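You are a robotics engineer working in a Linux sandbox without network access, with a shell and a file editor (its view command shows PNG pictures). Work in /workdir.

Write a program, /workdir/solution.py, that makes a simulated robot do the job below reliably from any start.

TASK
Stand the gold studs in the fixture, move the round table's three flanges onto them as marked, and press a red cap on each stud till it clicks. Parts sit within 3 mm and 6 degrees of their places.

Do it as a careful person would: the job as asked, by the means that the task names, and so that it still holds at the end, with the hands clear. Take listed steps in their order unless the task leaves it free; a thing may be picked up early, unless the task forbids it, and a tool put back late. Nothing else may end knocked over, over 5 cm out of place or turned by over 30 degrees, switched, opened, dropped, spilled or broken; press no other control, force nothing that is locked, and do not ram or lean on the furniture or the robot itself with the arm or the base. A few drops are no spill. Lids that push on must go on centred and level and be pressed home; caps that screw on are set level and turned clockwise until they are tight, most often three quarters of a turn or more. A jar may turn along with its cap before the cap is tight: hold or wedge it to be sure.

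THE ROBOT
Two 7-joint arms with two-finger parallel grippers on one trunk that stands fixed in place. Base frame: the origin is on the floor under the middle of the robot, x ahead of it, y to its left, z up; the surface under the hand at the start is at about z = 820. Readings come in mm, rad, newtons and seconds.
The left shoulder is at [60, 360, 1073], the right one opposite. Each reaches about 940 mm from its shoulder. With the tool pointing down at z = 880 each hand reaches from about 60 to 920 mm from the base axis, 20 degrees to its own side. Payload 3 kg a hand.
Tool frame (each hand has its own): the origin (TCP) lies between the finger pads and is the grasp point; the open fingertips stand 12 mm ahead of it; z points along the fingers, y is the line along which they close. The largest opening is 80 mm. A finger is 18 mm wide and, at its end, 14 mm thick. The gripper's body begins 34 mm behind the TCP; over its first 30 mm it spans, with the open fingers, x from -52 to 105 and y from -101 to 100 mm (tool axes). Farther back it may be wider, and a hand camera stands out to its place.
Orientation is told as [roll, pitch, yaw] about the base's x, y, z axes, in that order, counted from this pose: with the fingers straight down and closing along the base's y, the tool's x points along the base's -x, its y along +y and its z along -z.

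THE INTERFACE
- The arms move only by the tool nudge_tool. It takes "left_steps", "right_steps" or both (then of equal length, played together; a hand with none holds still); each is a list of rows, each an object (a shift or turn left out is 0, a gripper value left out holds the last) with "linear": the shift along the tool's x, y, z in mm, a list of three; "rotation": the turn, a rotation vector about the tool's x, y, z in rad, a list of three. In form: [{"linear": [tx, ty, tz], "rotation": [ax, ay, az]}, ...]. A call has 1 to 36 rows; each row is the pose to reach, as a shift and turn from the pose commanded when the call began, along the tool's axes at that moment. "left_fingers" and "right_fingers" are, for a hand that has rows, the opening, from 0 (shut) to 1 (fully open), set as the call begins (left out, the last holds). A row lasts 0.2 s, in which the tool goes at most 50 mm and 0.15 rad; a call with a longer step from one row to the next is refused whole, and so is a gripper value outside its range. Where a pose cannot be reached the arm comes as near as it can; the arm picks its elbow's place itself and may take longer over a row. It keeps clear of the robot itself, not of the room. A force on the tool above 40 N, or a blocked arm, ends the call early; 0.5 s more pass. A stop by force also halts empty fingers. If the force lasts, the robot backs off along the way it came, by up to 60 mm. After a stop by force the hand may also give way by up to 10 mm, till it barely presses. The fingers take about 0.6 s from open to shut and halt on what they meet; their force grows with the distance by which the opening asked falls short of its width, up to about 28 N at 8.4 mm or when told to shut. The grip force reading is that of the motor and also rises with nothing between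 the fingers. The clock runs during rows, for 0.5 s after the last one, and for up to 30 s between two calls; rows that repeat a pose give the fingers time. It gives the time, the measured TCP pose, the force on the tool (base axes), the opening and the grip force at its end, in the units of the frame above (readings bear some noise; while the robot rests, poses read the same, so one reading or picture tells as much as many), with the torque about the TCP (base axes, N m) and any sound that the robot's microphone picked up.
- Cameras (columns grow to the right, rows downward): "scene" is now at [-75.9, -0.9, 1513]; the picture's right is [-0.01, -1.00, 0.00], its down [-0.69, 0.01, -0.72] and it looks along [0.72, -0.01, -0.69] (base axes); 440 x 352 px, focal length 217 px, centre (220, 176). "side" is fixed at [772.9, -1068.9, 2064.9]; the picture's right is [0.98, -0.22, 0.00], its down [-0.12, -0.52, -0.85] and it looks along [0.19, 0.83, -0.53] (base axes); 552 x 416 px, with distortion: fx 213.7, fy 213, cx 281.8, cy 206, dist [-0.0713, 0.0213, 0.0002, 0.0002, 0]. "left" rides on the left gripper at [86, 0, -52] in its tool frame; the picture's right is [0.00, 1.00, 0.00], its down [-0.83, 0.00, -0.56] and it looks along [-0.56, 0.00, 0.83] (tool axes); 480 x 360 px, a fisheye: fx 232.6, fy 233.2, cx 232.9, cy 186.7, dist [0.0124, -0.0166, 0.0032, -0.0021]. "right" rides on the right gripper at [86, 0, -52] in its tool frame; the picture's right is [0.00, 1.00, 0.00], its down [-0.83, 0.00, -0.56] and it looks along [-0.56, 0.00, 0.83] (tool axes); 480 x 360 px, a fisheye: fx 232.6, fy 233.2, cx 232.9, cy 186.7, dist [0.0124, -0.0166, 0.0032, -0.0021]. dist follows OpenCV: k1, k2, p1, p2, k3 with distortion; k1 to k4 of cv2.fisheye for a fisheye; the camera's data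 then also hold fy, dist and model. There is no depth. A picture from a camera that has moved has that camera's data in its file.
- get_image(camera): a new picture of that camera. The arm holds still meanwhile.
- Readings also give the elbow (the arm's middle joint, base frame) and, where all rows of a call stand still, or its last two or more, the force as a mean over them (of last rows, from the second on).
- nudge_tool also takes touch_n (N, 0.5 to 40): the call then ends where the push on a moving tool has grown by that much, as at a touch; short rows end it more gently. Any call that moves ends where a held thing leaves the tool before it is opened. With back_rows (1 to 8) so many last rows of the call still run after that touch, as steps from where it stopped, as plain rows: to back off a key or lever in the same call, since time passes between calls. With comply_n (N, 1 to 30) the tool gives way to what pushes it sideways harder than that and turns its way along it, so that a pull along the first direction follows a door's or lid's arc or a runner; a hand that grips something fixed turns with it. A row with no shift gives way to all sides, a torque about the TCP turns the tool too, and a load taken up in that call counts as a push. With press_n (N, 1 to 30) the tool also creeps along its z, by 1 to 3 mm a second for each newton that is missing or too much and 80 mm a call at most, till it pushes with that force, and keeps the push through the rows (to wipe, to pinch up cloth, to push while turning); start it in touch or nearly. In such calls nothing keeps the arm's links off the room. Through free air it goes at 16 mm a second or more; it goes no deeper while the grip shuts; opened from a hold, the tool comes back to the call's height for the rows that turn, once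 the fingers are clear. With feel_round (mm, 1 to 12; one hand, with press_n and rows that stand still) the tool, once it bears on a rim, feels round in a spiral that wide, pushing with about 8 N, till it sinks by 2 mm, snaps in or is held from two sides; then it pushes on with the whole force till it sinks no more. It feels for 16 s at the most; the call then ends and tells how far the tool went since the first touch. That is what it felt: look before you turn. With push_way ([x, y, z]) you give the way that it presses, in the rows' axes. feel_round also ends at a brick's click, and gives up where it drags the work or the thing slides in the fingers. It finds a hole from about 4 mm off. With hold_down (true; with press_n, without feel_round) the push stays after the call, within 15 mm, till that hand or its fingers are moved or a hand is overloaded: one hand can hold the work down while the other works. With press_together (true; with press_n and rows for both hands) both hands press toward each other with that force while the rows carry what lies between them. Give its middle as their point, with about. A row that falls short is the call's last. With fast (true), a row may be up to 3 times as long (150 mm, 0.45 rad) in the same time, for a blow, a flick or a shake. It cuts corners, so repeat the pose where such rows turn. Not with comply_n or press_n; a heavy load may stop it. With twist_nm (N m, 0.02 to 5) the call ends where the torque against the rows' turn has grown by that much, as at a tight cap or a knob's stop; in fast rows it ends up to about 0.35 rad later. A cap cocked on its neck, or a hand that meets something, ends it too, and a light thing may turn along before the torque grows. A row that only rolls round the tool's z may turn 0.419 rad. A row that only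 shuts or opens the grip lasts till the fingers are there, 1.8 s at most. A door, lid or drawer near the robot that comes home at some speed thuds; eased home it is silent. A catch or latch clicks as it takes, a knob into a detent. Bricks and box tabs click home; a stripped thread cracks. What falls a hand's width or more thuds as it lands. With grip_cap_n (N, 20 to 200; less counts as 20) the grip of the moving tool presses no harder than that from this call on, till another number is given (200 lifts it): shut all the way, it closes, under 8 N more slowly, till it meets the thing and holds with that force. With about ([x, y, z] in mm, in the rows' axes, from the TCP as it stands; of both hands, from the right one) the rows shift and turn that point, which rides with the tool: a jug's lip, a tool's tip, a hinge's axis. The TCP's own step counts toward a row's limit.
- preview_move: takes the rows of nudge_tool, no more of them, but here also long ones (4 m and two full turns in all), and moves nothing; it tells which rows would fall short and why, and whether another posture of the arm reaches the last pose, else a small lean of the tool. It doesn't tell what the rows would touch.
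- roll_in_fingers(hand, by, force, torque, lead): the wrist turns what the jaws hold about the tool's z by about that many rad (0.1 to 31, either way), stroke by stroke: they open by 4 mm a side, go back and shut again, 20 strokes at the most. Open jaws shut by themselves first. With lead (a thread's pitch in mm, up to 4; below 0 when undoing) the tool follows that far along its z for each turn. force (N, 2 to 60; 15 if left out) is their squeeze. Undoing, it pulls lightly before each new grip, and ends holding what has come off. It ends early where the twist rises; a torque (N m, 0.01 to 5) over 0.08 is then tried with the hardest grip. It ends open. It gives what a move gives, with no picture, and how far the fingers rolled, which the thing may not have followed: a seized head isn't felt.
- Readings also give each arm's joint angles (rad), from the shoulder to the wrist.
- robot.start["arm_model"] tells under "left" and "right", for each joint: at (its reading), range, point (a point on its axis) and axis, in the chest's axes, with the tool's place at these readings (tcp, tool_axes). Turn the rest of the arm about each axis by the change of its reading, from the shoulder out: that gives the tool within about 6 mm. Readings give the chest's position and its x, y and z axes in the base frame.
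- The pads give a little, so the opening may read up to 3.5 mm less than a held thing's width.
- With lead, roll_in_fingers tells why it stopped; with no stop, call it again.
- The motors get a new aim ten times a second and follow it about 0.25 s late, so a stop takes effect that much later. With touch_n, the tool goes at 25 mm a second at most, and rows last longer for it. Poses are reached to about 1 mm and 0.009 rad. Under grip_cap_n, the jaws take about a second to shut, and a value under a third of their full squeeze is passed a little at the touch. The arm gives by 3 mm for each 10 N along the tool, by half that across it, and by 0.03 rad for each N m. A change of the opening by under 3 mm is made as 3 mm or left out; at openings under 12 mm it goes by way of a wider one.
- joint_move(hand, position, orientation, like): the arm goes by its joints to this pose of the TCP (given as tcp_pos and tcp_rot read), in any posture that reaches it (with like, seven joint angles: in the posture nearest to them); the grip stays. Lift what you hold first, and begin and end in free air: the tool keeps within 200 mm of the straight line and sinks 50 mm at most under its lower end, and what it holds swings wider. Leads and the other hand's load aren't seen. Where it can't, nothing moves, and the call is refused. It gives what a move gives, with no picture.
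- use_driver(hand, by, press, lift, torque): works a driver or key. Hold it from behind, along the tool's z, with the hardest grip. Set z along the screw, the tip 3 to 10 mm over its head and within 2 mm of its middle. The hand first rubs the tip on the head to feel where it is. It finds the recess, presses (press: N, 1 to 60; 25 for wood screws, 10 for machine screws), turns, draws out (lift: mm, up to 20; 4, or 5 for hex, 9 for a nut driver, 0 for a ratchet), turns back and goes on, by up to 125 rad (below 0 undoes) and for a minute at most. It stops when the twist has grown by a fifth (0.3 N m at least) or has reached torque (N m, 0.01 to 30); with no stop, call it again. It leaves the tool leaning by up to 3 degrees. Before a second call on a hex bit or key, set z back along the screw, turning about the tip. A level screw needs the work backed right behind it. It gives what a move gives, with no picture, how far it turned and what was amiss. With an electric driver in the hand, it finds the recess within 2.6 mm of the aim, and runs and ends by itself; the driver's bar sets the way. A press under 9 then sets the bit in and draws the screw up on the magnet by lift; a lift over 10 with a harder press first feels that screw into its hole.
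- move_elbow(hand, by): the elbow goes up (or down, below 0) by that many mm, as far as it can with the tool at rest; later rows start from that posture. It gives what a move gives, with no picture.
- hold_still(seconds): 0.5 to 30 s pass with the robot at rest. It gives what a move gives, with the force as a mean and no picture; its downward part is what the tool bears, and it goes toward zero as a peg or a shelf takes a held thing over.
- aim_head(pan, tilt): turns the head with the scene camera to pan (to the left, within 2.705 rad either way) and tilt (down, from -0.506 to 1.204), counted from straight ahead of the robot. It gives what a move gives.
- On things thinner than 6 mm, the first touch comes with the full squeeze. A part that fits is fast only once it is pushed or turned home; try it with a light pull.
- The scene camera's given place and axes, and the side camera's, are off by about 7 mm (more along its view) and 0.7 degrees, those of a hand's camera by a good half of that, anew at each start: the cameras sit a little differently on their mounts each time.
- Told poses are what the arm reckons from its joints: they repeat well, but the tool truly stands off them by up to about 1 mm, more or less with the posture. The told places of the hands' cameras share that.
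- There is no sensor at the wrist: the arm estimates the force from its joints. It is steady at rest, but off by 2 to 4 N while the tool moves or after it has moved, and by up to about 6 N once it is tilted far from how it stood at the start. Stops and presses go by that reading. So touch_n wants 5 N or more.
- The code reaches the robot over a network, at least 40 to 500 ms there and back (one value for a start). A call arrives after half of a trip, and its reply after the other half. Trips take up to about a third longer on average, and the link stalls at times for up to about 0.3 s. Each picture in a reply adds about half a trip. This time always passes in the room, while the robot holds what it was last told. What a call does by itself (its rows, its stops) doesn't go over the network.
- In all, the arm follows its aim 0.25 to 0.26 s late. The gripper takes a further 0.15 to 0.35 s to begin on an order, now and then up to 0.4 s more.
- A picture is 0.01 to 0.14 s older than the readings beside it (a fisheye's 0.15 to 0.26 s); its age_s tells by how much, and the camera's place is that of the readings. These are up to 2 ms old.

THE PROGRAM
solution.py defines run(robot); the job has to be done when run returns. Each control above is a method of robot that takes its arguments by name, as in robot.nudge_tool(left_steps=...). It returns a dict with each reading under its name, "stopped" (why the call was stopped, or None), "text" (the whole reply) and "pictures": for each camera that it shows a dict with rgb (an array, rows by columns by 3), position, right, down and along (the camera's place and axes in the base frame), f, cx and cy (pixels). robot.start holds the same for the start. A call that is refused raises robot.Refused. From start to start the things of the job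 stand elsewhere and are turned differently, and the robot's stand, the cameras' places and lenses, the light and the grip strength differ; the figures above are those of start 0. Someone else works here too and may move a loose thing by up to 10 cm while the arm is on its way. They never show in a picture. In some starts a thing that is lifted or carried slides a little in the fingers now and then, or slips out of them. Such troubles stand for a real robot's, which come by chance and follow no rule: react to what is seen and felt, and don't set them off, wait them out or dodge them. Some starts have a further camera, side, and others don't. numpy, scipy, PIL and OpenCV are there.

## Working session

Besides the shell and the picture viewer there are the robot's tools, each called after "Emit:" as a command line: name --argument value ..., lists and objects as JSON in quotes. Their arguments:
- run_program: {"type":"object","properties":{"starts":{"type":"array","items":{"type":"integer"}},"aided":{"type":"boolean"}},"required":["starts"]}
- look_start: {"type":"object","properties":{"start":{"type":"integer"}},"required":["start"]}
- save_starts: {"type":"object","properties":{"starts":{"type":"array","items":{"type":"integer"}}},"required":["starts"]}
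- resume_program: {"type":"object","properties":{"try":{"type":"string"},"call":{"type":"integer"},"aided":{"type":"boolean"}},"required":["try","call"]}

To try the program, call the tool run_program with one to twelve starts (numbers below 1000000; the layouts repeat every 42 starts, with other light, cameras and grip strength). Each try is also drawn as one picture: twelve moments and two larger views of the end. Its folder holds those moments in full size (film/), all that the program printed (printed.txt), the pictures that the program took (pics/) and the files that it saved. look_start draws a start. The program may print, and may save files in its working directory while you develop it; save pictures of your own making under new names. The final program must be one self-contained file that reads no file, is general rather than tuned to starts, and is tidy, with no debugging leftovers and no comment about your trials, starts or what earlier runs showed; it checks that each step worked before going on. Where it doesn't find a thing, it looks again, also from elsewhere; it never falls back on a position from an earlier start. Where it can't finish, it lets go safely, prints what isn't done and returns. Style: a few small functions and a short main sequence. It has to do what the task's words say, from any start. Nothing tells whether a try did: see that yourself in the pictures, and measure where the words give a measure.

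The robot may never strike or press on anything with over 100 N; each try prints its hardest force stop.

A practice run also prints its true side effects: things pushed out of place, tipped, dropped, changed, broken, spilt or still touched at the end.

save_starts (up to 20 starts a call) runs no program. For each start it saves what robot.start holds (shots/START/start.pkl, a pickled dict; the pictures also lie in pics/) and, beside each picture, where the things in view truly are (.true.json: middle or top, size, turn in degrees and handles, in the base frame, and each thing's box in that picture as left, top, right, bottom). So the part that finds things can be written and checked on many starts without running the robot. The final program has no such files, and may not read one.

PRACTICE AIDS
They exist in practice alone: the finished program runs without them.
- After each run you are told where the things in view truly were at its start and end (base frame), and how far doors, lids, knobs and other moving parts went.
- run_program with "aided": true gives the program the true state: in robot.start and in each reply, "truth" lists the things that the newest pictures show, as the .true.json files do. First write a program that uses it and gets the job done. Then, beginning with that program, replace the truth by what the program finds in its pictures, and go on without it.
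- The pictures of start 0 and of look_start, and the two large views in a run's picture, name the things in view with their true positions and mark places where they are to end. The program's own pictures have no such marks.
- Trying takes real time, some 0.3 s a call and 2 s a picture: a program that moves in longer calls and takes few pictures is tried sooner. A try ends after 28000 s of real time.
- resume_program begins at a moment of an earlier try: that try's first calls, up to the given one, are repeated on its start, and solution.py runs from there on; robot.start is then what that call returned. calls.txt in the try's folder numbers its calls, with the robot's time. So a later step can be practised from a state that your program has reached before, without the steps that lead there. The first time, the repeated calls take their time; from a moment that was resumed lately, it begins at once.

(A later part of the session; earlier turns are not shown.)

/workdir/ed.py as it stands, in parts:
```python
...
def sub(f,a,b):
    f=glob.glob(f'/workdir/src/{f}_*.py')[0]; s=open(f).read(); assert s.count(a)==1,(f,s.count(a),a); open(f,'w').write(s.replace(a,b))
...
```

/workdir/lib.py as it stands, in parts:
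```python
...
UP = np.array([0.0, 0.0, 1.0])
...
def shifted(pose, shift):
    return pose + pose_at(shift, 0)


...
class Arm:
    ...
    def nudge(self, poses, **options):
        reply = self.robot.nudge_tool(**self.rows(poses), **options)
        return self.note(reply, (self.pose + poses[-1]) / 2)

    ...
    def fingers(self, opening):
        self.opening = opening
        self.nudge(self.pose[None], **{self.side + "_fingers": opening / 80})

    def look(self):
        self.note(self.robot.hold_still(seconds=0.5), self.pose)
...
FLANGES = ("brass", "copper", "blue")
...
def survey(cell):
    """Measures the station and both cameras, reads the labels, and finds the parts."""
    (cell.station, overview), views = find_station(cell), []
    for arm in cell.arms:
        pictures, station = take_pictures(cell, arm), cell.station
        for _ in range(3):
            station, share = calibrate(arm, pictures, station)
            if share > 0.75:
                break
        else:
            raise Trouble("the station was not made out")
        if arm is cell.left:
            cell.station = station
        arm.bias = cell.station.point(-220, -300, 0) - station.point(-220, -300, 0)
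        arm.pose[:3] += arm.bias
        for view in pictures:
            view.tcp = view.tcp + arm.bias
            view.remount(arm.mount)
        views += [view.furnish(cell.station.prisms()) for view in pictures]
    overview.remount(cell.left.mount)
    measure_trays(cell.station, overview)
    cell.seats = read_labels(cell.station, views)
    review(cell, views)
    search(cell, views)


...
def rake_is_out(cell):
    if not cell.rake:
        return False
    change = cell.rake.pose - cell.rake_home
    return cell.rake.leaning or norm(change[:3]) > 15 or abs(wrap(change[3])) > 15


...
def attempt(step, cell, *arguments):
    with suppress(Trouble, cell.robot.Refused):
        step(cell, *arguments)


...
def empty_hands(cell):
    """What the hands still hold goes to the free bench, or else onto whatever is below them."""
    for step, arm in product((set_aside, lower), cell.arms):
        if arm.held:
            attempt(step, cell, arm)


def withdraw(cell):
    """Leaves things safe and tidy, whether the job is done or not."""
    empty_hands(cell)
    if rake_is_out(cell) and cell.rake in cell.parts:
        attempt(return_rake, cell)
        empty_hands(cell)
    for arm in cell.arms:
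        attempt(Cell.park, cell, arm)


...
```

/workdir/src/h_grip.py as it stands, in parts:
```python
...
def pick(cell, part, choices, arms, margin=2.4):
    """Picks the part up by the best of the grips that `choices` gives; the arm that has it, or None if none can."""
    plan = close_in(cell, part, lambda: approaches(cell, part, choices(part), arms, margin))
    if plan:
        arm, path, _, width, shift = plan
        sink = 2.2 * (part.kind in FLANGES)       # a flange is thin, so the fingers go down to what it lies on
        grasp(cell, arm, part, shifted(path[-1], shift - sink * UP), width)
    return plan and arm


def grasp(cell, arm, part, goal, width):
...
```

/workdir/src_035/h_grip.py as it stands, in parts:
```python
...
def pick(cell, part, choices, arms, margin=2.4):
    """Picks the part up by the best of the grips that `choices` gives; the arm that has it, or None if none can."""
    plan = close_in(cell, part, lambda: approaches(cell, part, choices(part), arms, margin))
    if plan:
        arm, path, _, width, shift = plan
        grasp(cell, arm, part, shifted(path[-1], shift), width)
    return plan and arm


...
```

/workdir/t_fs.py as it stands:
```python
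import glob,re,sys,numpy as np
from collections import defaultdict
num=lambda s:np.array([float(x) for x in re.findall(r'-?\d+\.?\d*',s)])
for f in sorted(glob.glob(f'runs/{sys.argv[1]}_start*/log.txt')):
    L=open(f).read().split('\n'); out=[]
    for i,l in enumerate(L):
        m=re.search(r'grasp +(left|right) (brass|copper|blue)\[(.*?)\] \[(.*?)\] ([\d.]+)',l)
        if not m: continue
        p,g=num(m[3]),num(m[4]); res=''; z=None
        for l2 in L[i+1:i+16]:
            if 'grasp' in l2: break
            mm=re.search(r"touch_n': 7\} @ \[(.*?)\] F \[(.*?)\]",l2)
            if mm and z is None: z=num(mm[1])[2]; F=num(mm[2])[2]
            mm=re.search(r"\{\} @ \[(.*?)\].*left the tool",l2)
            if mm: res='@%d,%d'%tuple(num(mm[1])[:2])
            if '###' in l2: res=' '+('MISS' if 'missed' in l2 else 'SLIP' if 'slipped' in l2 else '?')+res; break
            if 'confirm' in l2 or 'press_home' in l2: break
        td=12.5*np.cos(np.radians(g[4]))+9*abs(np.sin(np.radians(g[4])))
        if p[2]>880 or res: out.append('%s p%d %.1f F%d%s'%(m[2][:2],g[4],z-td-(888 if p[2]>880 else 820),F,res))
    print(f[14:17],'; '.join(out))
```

```bash
cd /workdir && for d in runs/036_start*; do echo "== $d"; grep -n -B3 -A2 "passed its lim" $d/log.txt | cut -c1-230; done | head -120; ls runs/036_start245; head -20 runs/036_start245/calls.txt
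```

```text
== runs/036_start170
446-[1517|1929|c928|v132]  confirm blue[-91.4  -6.5 894.  167.5   0. ] sup 0.92 0.80 err [ 0.6 -0.   0. ] tyaw -11.0 tilt 0
447-[1517|1929|c928|v132]  grasp  left blue[-91.4  -6.5 894.  167.5   0. ] [717.6 342.3 902.6 -12.    0.    0. ] 17.0 
448-[1521|1932|c929|v132]   nudge l {'touch_n': 7} @ [-96.6 -33.3 904.2] F [-2.8  1.4  1.3] w 31.6 stop: None  
449:[1522|1933|c930|v132]   nudge l {'left_fingers': 0.0} @ [-96.5 -33.6 904.6] F [-1.9 -0.5 -1.1] w 25.8 stop: stopped in row 1 (left hand): the force on the tool passed its limit a  
450-[1522|1933|c931|v132]   nudge l {'left_fingers': np.float64(0.4)} @ [-96.6 -33.5 904.2] F [-1.5 -0.2 -0.9] w 31.6 stop: None  
451-[1524|1934|c932|v132] ### Setback: the fingers missed a blue
== runs/036_start175
== runs/036_start186
== runs/036_start187
358-[1233|1615|c740|v102]  confirm copper[ 47.7  89.7 892.6 176.2   0. ] sup 0.88 0.91 err [ 0.9  0.3 -1.4] tyaw -4.0 tilt 3
359-[1233|1615|c740|v102]  grasp  left copper[ 47.7  89.7 892.6 176.2   0. ] [811.1 387.1 899.9  -5.    0.    0. ] 17.0 
360-[1237|1618|c741|v102]   nudge l {'touch_n': 7} @ [ 45.9  62.3 900.3] F [-1.6 -0.3  4.7] w 31.5 stop: None  
361:[1238|1619|c742|v102]   nudge l {'left_fingers': 0.0} @ [ 45.8  62.6 901.3] F [1.3 1.  3.5] w 16.9 stop: stopped in row 1 (left hand): the force on the tool passed its limit a  
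362-[1239|1621|c743|v102]  set_aside  left 
363-[1251|1630|c747|v102]   nudge l {'touch_n': 6} @ [-402.2  336.4  834.1] F [-1.3  1.3  3.2] w 23.1 stop: None  
--
408-[1476|1839|c916|v138]  nudge l {'left_fingers': np.float64(0.4)} @ [-442.1  311.8  920.7] F [ 0.4 -1.3  0.3] w 31.7 stop: None  
409-[1478|1842|c919|v139]  confirm copper[-429.   336.4  823.   150.4    0. ] sup 0.90 0.96 err [0.4 0.3 0. ] tyaw -29.0 tilt 0
410-[1478|1842|c919|v139]  grasp  left copper[-429.   336.4  823.   150.4    0. ] [322.9 637.6 831.6 -28.4   0.    0. ] 17.0 
411:[1482|1844|c920|v139]   nudge l {'touch_n': 7} @ [-442.8  312.6  832.5] F [1.  1.1 1.5] w 31.7 stop: stopped in row 13 (left hand): the force on the tool passed its limit   
412-[1484|1845|c921|v139]   nudge l {'left_fingers': 0.0} @ [-442.9  312.6  832.6] F [1.5 0.7 2. ] w 16.6 stop: None  
413-[1486|1849|c924|v140]  examine copper[-427.9  336.2  866.   153.3   -0.7] grip [ -1.1  27.6   9.7 181.9  -0.3   0. ] err [1.5 0.1 0. ] tyaw -28.0 tilt 1
== runs/036_start191
351-[1322|1632|c723|v100]  nudge l {'left_fingers': np.float64(0.4)} @ [ -2.1 156.3 992. ] F [-0.8 -1.6 -0.8] w 31.9 stop: None  
352-[1325|1636|c726|v101]  confirm copper[  2.8 131.1 891.5  -1.2   0. ] sup 0.80 0.90 err [-0.2  1.1  0.5] tyaw 179.0 tilt 0
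353-[1325|1636|c726|v101]  grasp  left copper[  2.8 131.1 891.5  -1.2   0. ] [ 911.8  432.7  902.4 -167.8   38.     0. ] 17.0 
354:[1329|1638|c727|v101]   nudge l {'touch_n': 7} @ [ -3.2 157.7 902.5] F [-1.3 -2.4 -1.9] w 31.9 stop: stopped in row 13 (left hand): the force on the tool passed its limit   
355-[1331|1640|c728|v101]   nudge l {'left_fingers': 0.0} @ [ -3.3 157.7 902.7] F [-1.1 -3.  -0.2] w 15.4 stop: None  
356-[1332|1642|c729|v101]  set_aside  left 
== runs/036_start210
390-[1244|1645|c789|v112]  confirm copper[-429.8  334.8  823.    89.5    0. ] sup 0.94 0.95 err [-0.5  0.   0. ] tyaw 90.0 tilt 0
391-[1244|1645|c789|v112]  grasp  left copper[-429.8  334.8  823.    89.5    0. ] [412.8 609.8 831.6  89.7   0.    0. ] 17.0 
392-[1248|1646|c790|v112]   nudge l {'touch_n': 7} @ [-401.5  334.5  832.2] F [-0.3 -0.7  0.9] w 32.0 stop: None  
393:[1249|1647|c791|v112]   nudge l {'left_fingers': 0.0} @ [-401.6  334.7  832.7] F [-0.5  0.3 -2. ] w 28.9 stop: stopped in row 1 (left hand): the force on the tool passed its limit a  
394-[1250|1648|c792|v112]   nudge l {'left_fingers': np.float64(0.4)} @ [-401.9  334.9  832.2] F [-0.8 -0.1 -1.1] w 31.6 stop: None  
395-[1251|1649|c793|v112] ### Setback: the fingers missed a copper
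== runs/036_start211
329-[1103|1443|c680|v96]  nudge l {'left_fingers': np.float64(0.4)} @ [-362.2 -295.3  920.3] F [ 0.2 -0.7 -1.4] w 31.5 stop: None  
330-[1105|1447|c683|v97]  confirm brass[-338.6 -280.8  823.   119.8    0. ] sup 0.89 0.95 
331-[1105|1447|c683|v97]  grasp  left brass[-338.6 -280.8  823.   119.8    0. ] [403.  -69.4 831.6 -59.5   0.    0. ] 17.0 
332:[1109|1450|c684|v97]   nudge l {'touch_n': 7} @ [-361.8 -295.   832.3] F [-2.2  1.2  0.7] w 31.5 stop: stopped in row 13 (left hand): the force on the tool passed its limit   
333-[1110|1451|c685|v97]   nudge l {'left_fingers': 0.0} @ [-361.8 -295.   832.3] F [-2.2  0.5  0.2] w 16.5 stop: None  
334-[1113|1456|c688|v98]  examine brass[-339.6 -280.2  866.4  119.8   -0.2] grip [ -0.   26.8   9.4 178.8  -0.1   0. ] 
== runs/036_start215
== runs/036_start220
295-[ 991|1350|c637|v91]  nudge l {'left_fingers': np.float64(0.4)} @ [-411.5   25.5  921.3] F [ 1.3  0.1 -3. ] w 31.5 stop: None  
296-[ 993|1354|c640|v92]  confirm blue[-383.5   26.9  823.    90.8    0. ] sup 0.88 0.87 err [ 0.6 -0.9  0. ] tyaw -89.0 tilt 0
297-[ 993|1354|c640|v92]  grasp  left blue[-383.5   26.9  823.    90.8    0. ] [454.3 301.7 831.6 -87.9   0.    0. ] 17.0 
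298:[ 997|1357|c641|v92]   nudge l {'touch_n': 7} @ [-411.    26.7  832.7] F [ 0.9  0.7 -0.8] w 31.5 stop: stopped in row 13 (left hand): the force on the tool passed its limit   
299-[ 998|1358|c642|v92]   nudge l {'left_fingers': 0.0} @ [-411.1   26.5  832.8] F [ 0.5 -0.2  0.1] w 16.7 stop: None  
300-[1000|1363|c645|v93]  examine blue[-383.2   26.3  865.7   90.9    0.1] grip [ -0.8  27.6   9.8 178.8   0.    0. ] err [ 0.9 -1.5 -0.3] tyaw -88.0 tilt 0
--
359-[1179|1579|c768|v109]  nudge l {'left_fingers': np.float64(0.4)} @ [-403.5    7.6  921.1] F [ 0.7 -0.8 -1.4] w 30.9 stop: None  
360-[1181|1583|c771|v110]  confirm copper[-386.9   29.5  823.   143.1    0. ] sup 0.89 0.89 err [ 0.2 -0.2  0. ] tyaw -37.0 tilt 0
361-[1181|1583|c771|v110]  grasp  left copper[-386.9   29.5  823.   143.1    0. ] [461.8 282.9 831.6 -36.9   0.    0. ] 17.0 
362:[1185|1586|c772|v110]   nudge l {'touch_n': 7} @ [-403.1    7.4  832.8] F [ 1.4  0.6 -0.9] w 30.9 stop: stopped in row 13 (left hand): the force on the tool passed its limit   
363-[1186|1587|c773|v110]   nudge l {'left_fingers': 0.0} @ [-403.2    7.4  832.9] F [ 0.5  0.  -0.1] w 16.7 stop: None  
364-[1188|1591|c776|v111]  examine copper[-387.3   30.   865.5  142.3    0.2] grip [ -0.2  27.6   9.9 179.5  -0.1   0. ] err [ 0.8  0.2 -0.5] tyaw -38.0 tilt 0
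== runs/036_start237
57-[ 268| 583|c163|v28]  confirm cap[-251.8 -388.9  835.3  221.6  -95.2] sup 1.00 0.94 err [0.3 0.  0.3] tyaw -48.0 tilt 90
58-[ 268| 583|c163|v28]  grasp  right cap[-251.8 -388.9  835.3  221.6  -95.2] [ 563.3 -214.   842.1   41.6    0.     0. ] 14.0 
59-[ 271| 586|c164|v28]   nudge r {'touch_n': 7} @ [-251.9 -388.4  844.3] F [ 1.5 -0.5  0.6] w 29.1 stop: stopped in row 12 (right hand): the force on the tool changed by as mu  
60:[ 273| 587|c165|v28]   nudge r {'right_fingers': 0.0} @ [-252.5 -387.4  845.1] F [ 0.5 -0.3 -0.7] w 12.7 stop: stopped in row 1 (right hand): the force on the tool passed its limit   
61-[ 274| 589|c166|v28]  set_aside  right 
62-[ 282| 597|c169|v28]   nudge r {'touch_n': 6} @ [-339.6 -631.9  837. ] F [-0.8 -0.7  1.4] w 12.7 stop: None  
== runs/036_start245
326-[1105|1454|c696|v101]  confirm blue[-427.6  336.4  823.   150.1    0. ] sup 0.90 0.89 err [1.2 0.5 0. ] tyaw -29.0 tilt 0
327-[1105|1454|c696|v101]  grasp  left blue[-427.6  336.4  823.   150.1    0. ] [324.6 637.8 831.6 -28.7   0.    0. ] 17.0 
328-[1109|1457|c697|v101]   nudge l {'touch_n': 7} @ [-440.8  312.9  832.1] F [-0.3  1.8  0.1] w 31.4 stop: stopped in row 13 (left hand): the force on the tool changed by as muc  
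329:[1110|1458|c698|v101]   nudge l {'left_fingers': 0.0} @ [-441.2  312.5  832.3] F [-1.2  1.  -1.9] w 29.4 stop: stopped in row 1 (left hand): the force on the tool passed its limit a  
330-[1111|1459|c699|v101]   nudge l {'left_fingers': np.float64(0.4)} @ [-440.9  312.2  832.5] F [ 0.1  0.7 -1.1] w 32.6 stop: None  
331-[1113|1460|c700|v101] ### Setback: the fingers missed a blue
--
360-[1228|1596|c778|v113]  nudge l {'left_fingers': np.float64(0.4)} @ [-407.9  354.   920.5] F [-1.   0.9 -0.2] w 31.7 stop: None  
361-[1230|1600|c781|v114]  confirm brass[-430.2  336.6  823.   129.1    0. ] sup 0.90 0.92 err [-0.4  0.6  0. ] tyaw 129.0 tilt 0
362-[1230|1600|c781|v114]  grasp  left brass[-430.2  336.6  823.   129.1    0. ] [356.8 678.8 831.6 129.6   0.    0. ] 17.0 
363:[1234|1604|c782|v114]   nudge l {'touch_n': 7} @ [-409.3  354.3  832.5] F [-0.9  0.7  0.3] w 31.7 stop: stopped in row 13 (left hand): the force on the tool passed its limit   
364-[1235|1605|c783|v114]   nudge l {'left_fingers': 0.0} @ [-409.2  354.2  832.5] F [-1.4  0.   2.7] w 16.6 stop: None  
365-[1238|1610|c786|v115]  examine brass[-431.5  335.1  867.   129.4   -0.9] grip [-0.5 28.   9.5 -0.3 -0.3  0. ] err [-0.7  0.2 -0. ] tyaw 129.0 tilt 1
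== runs/036_start246
calls.txt
film
film.png
log.txt
pics
printed.txt
solution.py
state0068.pkl
state0095.pkl
state0111.pkl
state0133.pkl
state0151.pkl
state0173.pkl
state0190.pkl
state0214.pkl
state0230.pkl
state0253.pkl
state0269.pkl
state0292.pkl
state0314.pkl
state0347.pkl
state0390.pkl
state0411.pkl
state0433.pkl
state0454.pkl
state0484.pkl
state0503.pkl
state0520.pkl
state0539.pkl
state0561.pkl
state0578.pkl
state0595.pkl
state0612.pkl
state0628.pkl
state0644.pkl
state0668.pkl
state0690.pkl
state0710.pkl
state0734.pkl
state0751.pkl
state0757.pkl
state0774.pkl
state0792.pkl
state0798.pkl
state0815.pkl
state0832.pkl
state0838.pkl
state0862.pkl
state0879.pkl
state0896.pkl
state0913.pkl
state0930.pkl
state0946.pkl
state0962.pkl
state0986.pkl
view000.pkl
view001.pkl
view002.pkl
view003.pkl
view004.pkl
view005.pkl
view006.pkl
view007.pkl
view008.pkl
view009.pkl
view010.pkl
view011.pkl
view012.pkl
view013.pkl
view014.pkl
view015.pkl
view016.pkl
view017.pkl
view018.pkl
view019.pkl
view020.pkl
view021.pkl
view022.pkl
view023.pkl
view024.pkl
view025.pkl
view026.pkl
view027.pkl
view028.pkl
view029.pkl
view030.pkl
view031.pkl
view032.pkl
view033.pkl
view034.pkl
view035.pkl
view036.pkl
view037.pkl
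view038.pkl
view039.pkl
view040.pkl
view041.pkl
view042.pkl
view043.pkl
view044.pkl
view045.pkl
view046.pkl
view047.pkl
view048.pkl
view049.pkl
view050.pkl
view051.pkl
view052.pkl
view053.pkl
view054.pkl
view055.pkl
view056.pkl
view057.pkl
view058.pkl
view059.pkl
view060.pkl
view061.pkl
view062.pkl
view063.pkl
view064.pkl
view065.pkl
view066.pkl
view067.pkl
view068.pkl
view069.pkl
view070.pkl
view071.pkl
view072.pkl
view073.pkl
view074.pkl
view075.pkl
view076.pkl
view077.pkl
view078.pkl
view079.pkl
view080.pkl
view081.pkl
view082.pkl
view083.pkl
view084.pkl
view085.pkl
view086.pkl
view087.pkl
view088.pkl
view089.pkl
view090.pkl
view091.pkl
view092.pkl
view093.pkl
view094.pkl
view095.pkl
view096.pkl
view097.pkl
view098.pkl
view099.pkl
view100.pkl
view101.pkl
view102.pkl
view103.pkl
view104.pkl
view105.pkl
view106.pkl
view107.pkl
view108.pkl
view109.pkl
view110.pkl
view111.pkl
view112.pkl
view113.pkl
view114.pkl
view115.pkl
view116.pkl
view117.pkl
view118.pkl
view119.pkl
view120.pkl
view121.pkl
view122.pkl
view123.pkl
view124.pkl
view125.pkl
view126.pkl
view127.pkl
view128.pkl
view129.pkl
view130.pkl
view131.pkl
view132.pkl
view133.pkl
view134.pkl
view135.pkl
view136.pkl
1 1.0 s nudge_tool
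2 3.4 s joint_move
3 4.6 s nudge_tool
4 5.7 s hold_still
5 5.8 s get_image
6 7.0 s preview_move
7 10.0 s nudge_tool
8 11.1 s hold_still
9 11.2 s get_image
10 11.7 s preview_move
11 14.6 s nudge_tool
12 15.7 s hold_still
13 15.8 s get_image
14 16.2 s preview_move
15 18.0 s nudge_tool
16 19.1 s hold_still
17 19.2 s get_image
18 19.6 s preview_move
19 21.7 s nudge_tool
20 22.8 s hold_still
```

```bash
cd /workdir && for r in 032 033 034 035; do echo == $r; python t_fs.py $r; done
```

```text
== 032
100 
101 bl p0 4.4 F1 SLIP@-321,-191; br p0 5.1 F1; co p12 2.8 F1 MISS; co p6 5.5 F3 MISS; co p22 1.7 F1; br p0 0.6 F0 SLIP@-272,131
105 bl p0 4.3 F0; br p-24 0.6 F0 SLIP@38,-132; br p-24 1.7 F0; co p12 1.6 F0; co p0 6.6 F1 ?
108 
114 bl p0 0.7 F0; co p45 1.5 F0; br p53 1.8 F0 SLIP@-167,-77; br p-33 1.8 F0; br p0 1.2 F2 SLIP@-388,-58
115 
122 
124 
125 bl p0 3.6 F0; br p45 1.2 F1; co p53 1.2 F0
96/ co p0 1.0 F-2 SLIP@8,167; co p6 2.1 F0; br p-6 4.6 F-2; bl p6 1.3 F-1; co p0 1.6 F-2 SLIP@-314,-176; bl p0 1.2 F-3 SLIP; co p0 1.4 F-1 SLIP@-267,24; co p38 16.3 F0 ?; co p38 8.8 F1 ?
98/ 
99/ co p22 1.4 F-1; bl p0 1.5 F0; br p53 3.7 F0
== 033
126 bl p0 1.2 F1 SLIP
127 co p0 4.4 F0 SLIP; co p6 1.4 F0 SLIP@-117,189; co p6 4.0 F3 MISS; co p6 2.8 F0 ?@-123,185; bl p0 4.2 F1 SLIP; bl p0 4.3 F1; br p0 4.0 F1 SLIP
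131 bl p0 3.9 F1 SLIP; bl p-6 4.2 F0 SLIP; bl p6 23.8 F0 ?; br p-12 3.8 F0 SLIP; co p-24 1.8 F0 SLIP@6,89; co p-24 1.5 F0 SLIP
136 bl p0 0.9 F0 SLIP; bl p6 25.8 F1 MISS; bl p22 8.0 F-1 SLIP@-236,-54; co p-33 3.8 F0 SLIP@19,94; co p17 4.9 F0 SLIP; co p-6 4.2 F-1 SLIP
137 br p53 2.0 F0 SLIP; br p-24 4.5 F0 SLIP@-54,-124; bl p0 2.6 F0 SLIP; bl p-12 1.6 F-1 SLIP; bl p53 16.6 F0 SLIP@-235,-27; bl p22 4.5 F2 SLIP@-207,35
139 bl p0 1.1 F1 SLIP
148 bl p0 4.3 F1 SLIP; bl p-12 24.1 F0 MISS; bl p17 11.4 F0 SLIP@-231,-8; br p6 2.6 F0 SLIP; br p17 39.7 F0 ?; br p22 39.6 F1 ?; br p17 39.6 F3 ?; br p22 39.5 F0 ?
151 bl p0 1.7 F-1; co p0 3.6 F-1; br p0 1.3 F-1
154 bl p0 0.9 F-1; br p6 3.2 F0; co p0 4.2 F0 ?
155 br p0 4.0 F-1; co p0 5.0 F-1; bl p-12 2.9 F0 SLIP@-86,9; bl p12 3.5 F0 SLIP@-91,13; bl p-6 4.6 F-1
158 br p12 3.6 F0; bl p0 4.8 F0; co p-6 3.4 F0; br p0 1.1 F0 SLIP@-311,-190
159 br p30 0.9 F0 SLIP@0,-101; bl p0 1.6 F0; br p-24 1.2 F1; co p22 1.4 F0 SLIP@-344,-219; br p0 1.6 F0 SLIP; co p0 1.0 F0 SLIP@-267,25; br p0 1.9 F0 SLIP; co p0 1.4 F0 SLIP@-268,26; co p38 9.3 F-1 MISS; co p22 9.2 F0 SLIP@-215,-26
== 034
180 co p0 2.3 F0; br p-6 5.2 F-1; bl p0 3.9 F0
182 
183 co p-24 2.1 F2 SLIP@19,120; co p-24 1.8 F1; bl p0 0.6 F1; br p53 3.8 F0
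184 bl p0 1.0 F2; br p-6 1.0 F2; co p-12 1.6 F1
185 bl p0 3.7 F1 SLIP@-360,-172; br p0 4.7 F2; co p-12 3.1 F1 SLIP@-39,71; co p12 3.9 F2
189 bl p0 4.3 F1 SLIP@-343,1; br p-24 0.9 F0 SLIP@37,-132; br p-24 1.0 F1; co p-12 1.1 F0
192 br p-12 3.4 F0; co p6 2.8 F0; bl p0 4.2 F0
198 bl p0 0.9 F1; co p45 1.1 F0; br p53 0.9 F0
199 bl p0 4.3 F2; co p22 2.0 F3; br p45 1.1 F3
206 br p45 2.0 F0; bl p0 0.9 F0; co p53 2.3 F-1
208 bl p0 1.1 F3; br p-12 1.7 F0; co p-6 3.9 F3
209 bl p0 4.5 F0; br p45 1.5 F1; co p53 1.1 F0
== 035
170 co p-12 2.4 F-2 SLIP@27,125; co p-12 2.7 F-3 SLIP@16,180; co p-12 3.1 F-2 MISS; co p-12 3.5 F-2 MISS; co p-12 1.6 F-3 SLIP@21,123; co p-12 3.0 F-1 SLIP@25,124; co p-12 2.2 F-2 SLIP@32,131; co p-12 2.5 F-1 SLIP@9,175; co p-12 2.6 F-2 SLIP@-239,51; co p-6 20.5 F0 MISS
171 co p0 2.2 F2; br p17 2.6 F2; bl p0 1.6 F2
172 br p53 2.1 F5; co p-33 3.2 F3; bl p0 4.5 F3
174 br p-6 1.2 F2; bl p0 0.3 F3; co p0 0.6 F3; co p0 1.2 F3 SLIP@-344,-20
175 
176 bl p0 4.7 F0; co p0 1.1 F0; br p-12 3.5 F0
177 bl p0 4.2 F-1; br p45 4.9 F0; co p53 1.6 F0
186 br p45 1.8 F0 SLIP@-344,0; bl p0 0.6 F1; co p53 1.1 F0
187 bl p-12 3.1 F3 SLIP@-189,20; bl p22 2.7 F3 SLIP@-156,160
188 br p-24 0.3 F1; co p6 3.4 F0; bl p0 1.4 F0
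191 bl p0 4.1 F0; co p38 1.7 F-2 SLIP@2,100; co p38 1.4 F-1 MISS; co p38 0.6 F-1 SLIP@7,105; co p38 0.8 F-1 MISS; co p38 1.6 F0 MISS; co p38 0.2 F-2 MISS; co p38 1.4 F-2 MISS; co p38 1.4 F-2 MISS; co p38 1.4 F0; br p45 4.5 F-2
194 br p-24 1.1 F0 SLIP@0,-100; br p17 0.6 F0; br p0 1.3 F0 SLIP@-345,-297; br p0 1.3 F0 SLIP@-340,-105; bl p0 1.3 F0; co p-33 4.4 F0
```

```bash
cd /workdir && cp -r src src_036 && cat ed.py t_st.py hl.sh lg.sh && python - <<'E'
from ed import *
sub('h','''        sink = 2.2 * (part.kind in FLANGES)       # a flange is thin, so the fingers go down to what it lies on
        grasp(cell, arm, part, shifted(path[-1], shift - sink * UP), width)
''','''        grasp(cell, arm, part, shifted(path[-1], shift), width)
''')
sub('b','''        self.opening = opening
        self.nudge(self.pose[None], **{self.side + "_fingers": opening / 80})
''','''        self.opening = opening
        if self.nudge(self.pose[None], **{self.side + "_fingers": opening / 80})["stopped"]:
            self.nudge(shifted(self.pose, 0.7 * UP)[None], **{self.side + "_fingers": opening / 80})
''')
sub('k','''    if rake_is_out(cell) and cell.rake in cell.parts:
        attempt(return_rake, cell)
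        empty_hands(cell)
''','''    for _ in range(3):
        if rake_is_out(cell) and cell.rake in cell.parts:
            attempt(return_rake, cell)
            empty_hands(cell)
''')
E
diff src_035/h_grip.py src/h_grip.py; grep -n "sweep\|find_again\|review\|###" runs/036_start175/log.txt | cut -c1-330 | tail -60
```

```text
import glob
def sub(f,a,b):
    f=glob.glob(f'/workdir/src/{f}_*.py')[0]; s=open(f).read(); assert s.count(a)==1,(f,s.count(a),a); open(f,'w').write(s.replace(a,b))
def cut(f,a,b,new):
    """replace from the start of a up to (not including) b; b=None: to the end"""
    f=glob.glob(f'/workdir/src/{f}_*.py')[0]; s=open(f).read(); assert s.count(a)==1,(f,s.count(a),a); i=s.index(a); j=len(s) if b is None else s.index(b,i+1); open(f,'w').write(s[:i]+new+s[j:])
from t_show import *
from sim0 import FakeRobot
def state(run,call):
    fs=sorted(glob.glob(f'runs/{run}/state*.pkl')); f=[f for f in fs if int(f[-8:-4])<=call][-1]
    d=pickle.load(open(f,'rb')); c=Cell(FakeRobot()); c.__dict__.update(d['cell']); c.station=Station(*d['station']); c.station.trays=d.get('trays',(-300,215)); c.parts=[Part(*p) for p in d['parts']]
    c.rake=next((p for p in c.parts if p.kind=='rake'),None)
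    for a,(m,b,p,o) in zip(c.arms,d['arms']): a.mount,a.bias,a.opening,a.pose,a.axes=m,b,o,p,tool_axes(p)
    return c
def views(c,run,*ns): return [loadview(f'runs/{run}/view{n:03d}.pkl').furnish(c.station.prisms()) for n in ns]
def nm(c,p): return '%s%s'%(p.kind,np.r_[c.station.local(p.centre),p.pose[3:]].round(1))
#!/bin/bash
# hl.sh run t0 t1: headline log
awk -v a=$2 -v b=$3 '{t=substr($0,2,4)+0; if(t>=a&&t<=b) print}' runs/$1/log.txt | grep -E "^\[[^]]*\] *(###|seat_stud|lay_fl|cap_stud|press_home|grasp|sweep|return_rake|fetch_rake|inspect|find_rake|SHORT)" | sed -E "s/^\[ *([0-9]+)\| *[0-9]+\|c([0-9]+)\|v([0-9]+)\] */\1 c\2 v\3 /; s/ +/ /g; s/\[ /[/g; s/\.[0-9]*//g" | cut -c1-${4:-110}
#!/bin/bash
# lg.sh run from to [width]: compact log between sim times
awk -v a=$2 -v b=$3 '{t=substr($0,2,4)+0; if(t>=a&&t<=b) print}' runs/$1/log.txt | sed -E "s/^\[ *([0-9]+)\| *[0-9]+\|c([0-9]+)\|v([0-9]+)\] */\1 c\2 v\3 /; s/np.float64//; s/stop: None//; s/ +/ /g; s/\[ /[/g; s/'//g; s/(left|right)_fingers/f/" | cut -c1-${4:-190}
47,48c47,49
<         rows.append(grips(anchor, width, (9, 0), bearing(anchor - part.centre) - np.array(sides), pitches,
<                           (7.2, 6, 5.3, 4.7, 3.5) + (10, 13) * int(part.leaning), cost=0.4 * abs(angle % 180 - 90) + 70 * taper))
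---
>         yaws, cost = bearing(anchor - part.centre) - np.array(sides), 0.4 * abs(angle % 180 - 90) + 70 * taper
>         rows.append(grips(anchor, width, (9, 0), yaws, pitches, (6, 5.3, 4.7) + (9, 12) * int(part.leaning), cost=cost))
>         rows.append(grips(anchor, width, (9, 0), yaws, pitches, [3.5], cost=cost + 40))
83c84
< def way_in(goal, opening, prisms, load, load_prisms):
---
> def way_in(cell, goal, opening, prisms, load=np.zeros((0, 3)), load_prisms=()):
85c86
<     back, least = heading(goal[3]) * np.sign(goal[4]), min(room(load, goal, load_prisms), 0.5) - 0.3
---
>     back, least, hand = heading(goal[3]) * np.sign(goal[4]), min(room(load, goal, load_prisms), 0.5) - 0.3, hand_skin(opening)
89c90,91
<         if clear(hand_skin(opening), poses, prisms, 0.9).all() and clear(load, poses, load_prisms, least).all():
---
>         if (clear(hand, poses, prisms, 0.9).all() and clear(load, poses, load_prisms, least).all()
>                 and clear(hand, poses[poses[:, 2] > near[2] - 1], cell.obstacles()).all()):
100c102
<     openings, costs = widths + np.where(snug, max(3 + 2 * margin, 3.5), 15), costs + 12 * snug
---
>     openings, costs = widths + np.where(snug, max(3 + 2 * margin, 3.5), 15), costs + 12 * snug + 30 * cell.repeats(poses)
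110c112
<         path = way_in(pose, opening, prisms, load, widened(others, min(margin - 2.4, 0)))
---
>         path = way_in(cell, pose, opening, prisms, load, widened(others, min(margin - 2.4, 0)))
127,128c129,130
<     """Fits a part to a close view of it, unless it is hidden there; raises Trouble if it is not in its place."""
<     if part.support([view])[0] > 0.4:
---
>     """Fits a part to a close view of it, unless it is hidden there or leans; raises Trouble if it is not in its place."""
>     if part.support([view])[0] > 0.4 and not part.leaning:
166,167c168,170
<     with arm.visit(goal):
<         if norm(arm.pose[:3] - goal[:3]) > 3.5:
---
>     cell.tried.append(goal)
>     with arm.visit(goal, step=3.5):
>         if norm(arm.pose[:3] - goal[:3]) > 3.8:
3:[  80| 406|c68|v16] review 15 lacking [] brass[  11.6 -123.1  894.    97.     0. ] copper[ 13.   99.1 894.   93.3   0. ] blue[-127.6    0.   891.7   90.     0. ] stud[-212.9 -459.4  844.2    0.     0. ] stud[-260.  -204.9  838.5    0.     0. ] stud[-159.6  -82.3  838.5    0.     0. ] stud[-210.4 -587.8  838.5    0.     0. ] st
5:[ 120| 429|c80|v19]  review 3 lacking [] stud[-213.  -460.5  845.1    0.     0. ] stud[-210.8 -588.2  838.5    0.     0. ] stud[-263.9 -590.1  838.5    0.     0. ] cap[-114.3 -494.8  827.    15.4  -90. ] cap[-158.6 -489.1  827.   134.7  -90. ] cap[-321.7 -336.7  827.    82.3  -90. ] cap[-223.7 -536.   827.   179.2  -90. ] cap[
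96:[ 359| 672|c238|v39] ### Setback: a cap has slipped out
99:[ 367| 680|c248|v41]   review 2 lacking [] stud[-214.2 -460.3  845.1    0.     0. ] cap[-158.6 -489.1  827.   134.7  -90. ] cap[-384.4 -550.1  832.     0.     0. ]
203:[ 643| 973|c423|v63]  sweep right [-284.6  -40.3  862.5  184.    45.     0. ] [-189.6  -40.3  862.5  184.    45.     0. ] [-189.6  -40.3  855.5  184.    45.     0. ] [-175.8 -119.1  855.5  184.    45.     0. ] rise 0.0 grip [ 13.3  22.2  43.  -28.8 -45.1   0. ]
212:[ 671|1012|c438|v64]  find_again  stud[-94.3 -99.3 838.5   0.    0. ] [717.1 214.3 834.5 334.    0.    0. ] [731.  135.5 834.5 334.    0.    0. ] 
214:[ 685|1026|c448|v66]    review 2 lacking ['stud'] brass[  11.6 -123.1  894.    97.     0. ] blue[-127.6    0.   891.7   90.     0. ] stud[-214.2 -460.3  845.1    0.     0. ] rake[-344.4 -279.8  823.    86.5    0. ]
216:[ 692|1034|c456|v68]  review 2 lacking [] brass[  11.6 -123.1  894.    97.     0. ] blue[-127.6    0.   891.7   90.     0. ] stud[-214.2 -460.3  845.1    0.     0. ] rake[-344.4 -279.8  823.    86.5    0. ] stud[ -89.  -105.7  838.5    0.     0. ]
218:[ 699|1043|c464|v70]  review 2 lacking [] brass[  11.6 -123.1  894.    97.     0. ] blue[-127.6    0.   891.7   90.     0. ] stud[-214.2 -460.3  845.1    0.     0. ] cap[-430.4 -260.7  832.   240.     0. ] cap[-430.8 -213.1  832.   479.7    0. ] stud[-430.1 -169.5  838.5  150.1    0. ] stud[-430.  -125.4  838.5  150.2    0. 
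232:[ 720|1065|c475|v71] ### Setback: a rake has slipped out
235:[ 728|1073|c485|v73]   review 2 lacking [] blue[-127.6    0.   891.7   90.     0. ] cap[-429.2 -321.6  832.    89.8    0. ] stud[-429.7 -367.6  838.5   89.9    0. ] cap[-430.8 -261.   832.   240.     0. ] cap[-431.1 -212.8  832.   479.7    0. ] stud[-429.4 -170.1  838.5  150.1    0. ] stud[-429.5 -125.7  838.5  150.2    0. ]
259:[ 781|1128|c520|v78]  sweep left [-285.7 -110.7  862.5 -120.     0.     0. ] [-190.7 -110.8  862.5 -120.     0.     0. ] [-190.7 -110.8  855.5 -120.     0.     0. ] [-174.3 -155.9  855.5 -120.     0.     0. ] rise 0.0 grip [ 32.   33.1  21.1 134.3  -0.1   0. ]
268:[ 811|1167|c536|v79]  find_again  stud[ -88.4 -105.4  838.5    0.     0. ] [719.2 175.9 834.5 375.    0.    0. ] [735.6 130.8 834.5 375.    0.    0. ] 
270:[ 818|1175|c544|v81]    review 2 lacking [] brass[  11.6 -123.1  894.    97.     0. ] blue[-127.6    0.   891.7   90.     0. ] cap[-430.8 -261.   832.   240.     0. ] cap[-431.1 -212.8  832.   479.7    0. ] stud[-429.4 -170.1  838.5  150.1    0. ] stud[-429.5 -125.7  838.5  150.2    0. ] rake[-344.2 -284.8  823.   143.4    0
272:[ 826|1184|c552|v83]  review 2 lacking [] brass[  11.6 -123.1  894.    97.     0. ] blue[-127.6    0.   891.7   90.     0. ] stud[-214.2 -460.3  845.1    0.     0. ] cap[-430.8 -261.   832.   240.     0. ] cap[-431.1 -212.8  832.   479.7    0. ] stud[-429.4 -170.1  838.5  150.1    0. ] stud[-429.5 -125.7  838.5  150.2    0. 
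284:[ 863|1240|c564|v84]  sweep left [-260.1 -137.2  862.5 -149.    18.     0. ] [-170.8 -104.8  862.5 -149.    18.     0. ] [-170.8 -104.8  855.5 -149.    18.     0. ] [-142.8 -153.3  855.5 -149.    18.     0. ] rise 0.0 grip [ 30.8  23.6  32.1 149.5 -18.    0. ]
293:[ 890|1280|c579|v85]  find_again  stud[ -70.3 -124.3  838.5    0.     0. ] [740.6 170.8 834.5 361.    0.    0. ] [768.6 122.3 834.5 361.    0.    0. ] 
295:[ 901|1301|c588|v87]    review 2 lacking [] brass[  12.5 -123.3  894.    97.     0. ] blue[-127.6    0.   891.7   90.     0. ] cap[-431.1 -212.8  832.   479.7    0. ] stud[-429.4 -170.1  838.5  150.1    0. ] stud[-429.5 -125.7  838.5  150.2    0. ] rake[-340.3 -283.8  823.    -7.2    0. ] stud[ -37.  -166.3  838.5    0.     
297:[ 914|1317|c598|v89]  review 2 lacking [] brass[  12.5 -123.3  894.    97.     0. ] blue[-127.6    0.   891.7   90.     0. ] stud[-214.2 -460.3  845.1    0.     0. ] rake[-340.3 -283.8  823.    -7.2    0. ] stud[ -37.3 -166.2  838.5    0.     0. ]
309:[ 969|1418|c612|v90]  sweep left [-256.6 -153.5  862.5 -124.    18.     0. ] [-142.6 -153.5  862.5 -124.    18.     0. ] [-126.6 -153.5  855.5 -124.    18.     0. ] [-116.3 -165.8  855.5 -124.    18.     0. ] rise 0.0 grip [ 25.4  31.9  29.7 -43.3 -18.    0. ]
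318:[ 994|1451|c627|v91]  find_again  stud[ -37.3 -166.2  838.5    0.     0. ] [784.  130.1 834.5 371.    0.    0. ] [794.2 117.8 834.5 371.    0.    0. ] 
320:[1005|1464|c635|v93]    review 2 lacking [] brass[  11.8 -123.5  894.    97.5    0. ] blue[-127.6    0.   891.7   90.     0. ] stud[-429.4 -170.1  838.5  150.1    0. ] rake[-341.5 -278.3  823.  -161.9    0. ] stud[ -30.5 -172.6  838.5    0.     0. ]
322:[1016|1478|c647|v96]  review 3 lacking [] brass[  12.3 -123.9  894.    97.5    0. ] blue[-127.6    0.   891.7   90.     0. ] stud[-214.2 -460.3  845.1    0.     0. ] cap[-430.8 -261.   832.   240.     0. ] cap[-431.1 -212.8  832.   479.7    0. ] stud[-429.4 -170.1  838.5  150.1    0. ] stud[-429.5 -125.7  838.5  150.2    0. 
334:[1063|1662|c658|v97]  sweep left [-249.4 -156.9  862.5 -126.    18.     0. ] [-135.4 -157.   862.5 -126.    18.     0. ] [-119.4 -157.   855.5 -126.    18.     0. ] [-107.1 -167.3  855.5 -126.    18.     0. ] rise 0.0 grip [ 24.8  31.9  30.4 -44.7 -18.1   0. ]
343:[1089|1687|c673|v98]  find_again  stud[ -30.5 -172.8  838.5    0.     0. ] [791.5 125.  834.5 369.    0.    0. ] [803.8 114.7 834.5 369.    0.    0. ] 
345:[1098|1697|c681|v100]    review 2 lacking [] brass[  12.3 -123.9  894.    97.5    0. ] blue[-127.6    0.   891.7   90.     0. ] stud[-214.2 -460.3  845.1    0.     0. ] rake[-340.2 -278.8  823.  -163.2    0. ] stud[ -23.7 -180.5  838.5    0.     0. ]
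356:[1098|2015|c681|v100] ### Setback: a stud is out of reach
359:[1137|2036|c691|v102]   review 2 lacking [] brass[  12.3 -123.9  894.    97.5    0. ] blue[-127.6    0.   891.7   90.     0. ] stud[-214.2 -460.3  845.1    0.     0. ] stud[-429.4 -170.1  838.5  150.1    0. ] rake[-340.2 -278.8  823.  -163.2    0. ] stud[ -23.5 -180.5  838.5    0.     0. ]
370:[1137|2366|c691|v102] ### Setback: a stud is out of reach
373:[1176|2387|c701|v104]   review 2 lacking [] brass[  11.8 -123.5  894.    97.2    0. ] blue[-127.6    0.   891.7   90.     0. ] rake[-340.2 -278.8  823.  -163.2    0. ] stud[ -23.5 -180.6  838.5    0.     0. ]
384:[1176|2696|c701|v104] ### Setback: a stud is out of reach
387:[1214|2714|c711|v106]   review 2 lacking [] brass[  12.1 -123.3  894.    97.2    0. ] blue[-127.6    0.   891.7   90.     0. ] stud[-429.4 -170.1  838.5  150.1    0. ] rake[-340.2 -278.8  823.  -163.2    0. ] stud[ -23.8 -180.5  838.5    0.     0. ]
398:[1214|3003|c711|v106] ### Setback: a stud is out of reach
401:[1253|3022|c721|v108]   review 2 lacking [] brass[  12.3 -123.1  894.    96.8    0. ] blue[-127.6    0.   891.7   90.     0. ] rake[-340.2 -278.8  823.  -163.2    0. ] stud[ -23.5 -180.7  838.5    0.     0. ]
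412:[1253|3302|c721|v108] ### Setback: a stud is out of reach
415:[1291|3319|c731|v110]   review 2 lacking [] brass[  12.3 -123.1  894.    96.8    0. ] blue[-127.6    0.   891.7   90.     0. ] stud[-214.2 -460.3  845.1    0.     0. ] rake[-340.2 -278.8  823.  -163.2    0. ] stud[ -23.4 -180.4  838.5    0.     0. ]
426:[1291|3592|c731|v110] ### Setback: a stud is out of reach
429:[1329|3610|c741|v112]   review 2 lacking [] brass[  12.  -124.3  894.    96.8    0. ] blue[-127.6    0.   891.7   90.     0. ] rake[-340.2 -278.8  823.  -163.2    0. ] stud[ -23.6 -180.6  838.5    0.     0. ]
440:[1329|3858|c741|v112] ### Setback: a stud is out of reach
443:[1367|3882|c751|v114]   review 2 lacking [] brass[  11.8 -123.9  894.    96.8    0. ] blue[-127.6    0.   891.7   90.     0. ] rake[-340.2 -278.8  823.  -163.2    0. ] stud[ -23.7 -180.6  838.5    0.     0. ]
454:[1367|4138|c751|v114] ### Setback: a stud is out of reach
457:[1405|4158|c761|v116]   review 2 lacking [] brass[  11.8 -123.9  894.    96.8    0. ] blue[-127.6    0.   891.7   90.     0. ] stud[-214.2 -460.3  845.1    0.     0. ] rake[-340.2 -278.8  823.  -163.2    0. ] stud[ -23.8 -180.5  838.5    0.     0. ]
468:[1405|4408|c761|v116] ### Setback: a stud is out of reach
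479:[1473|4440|c781|v117] ### Not done: 1 brass flange not in place, 1 copper flange not in place, 1 blue flange not in place, 6 stud not in place, 6 cap not in place, the spare flange is not back in its place
```

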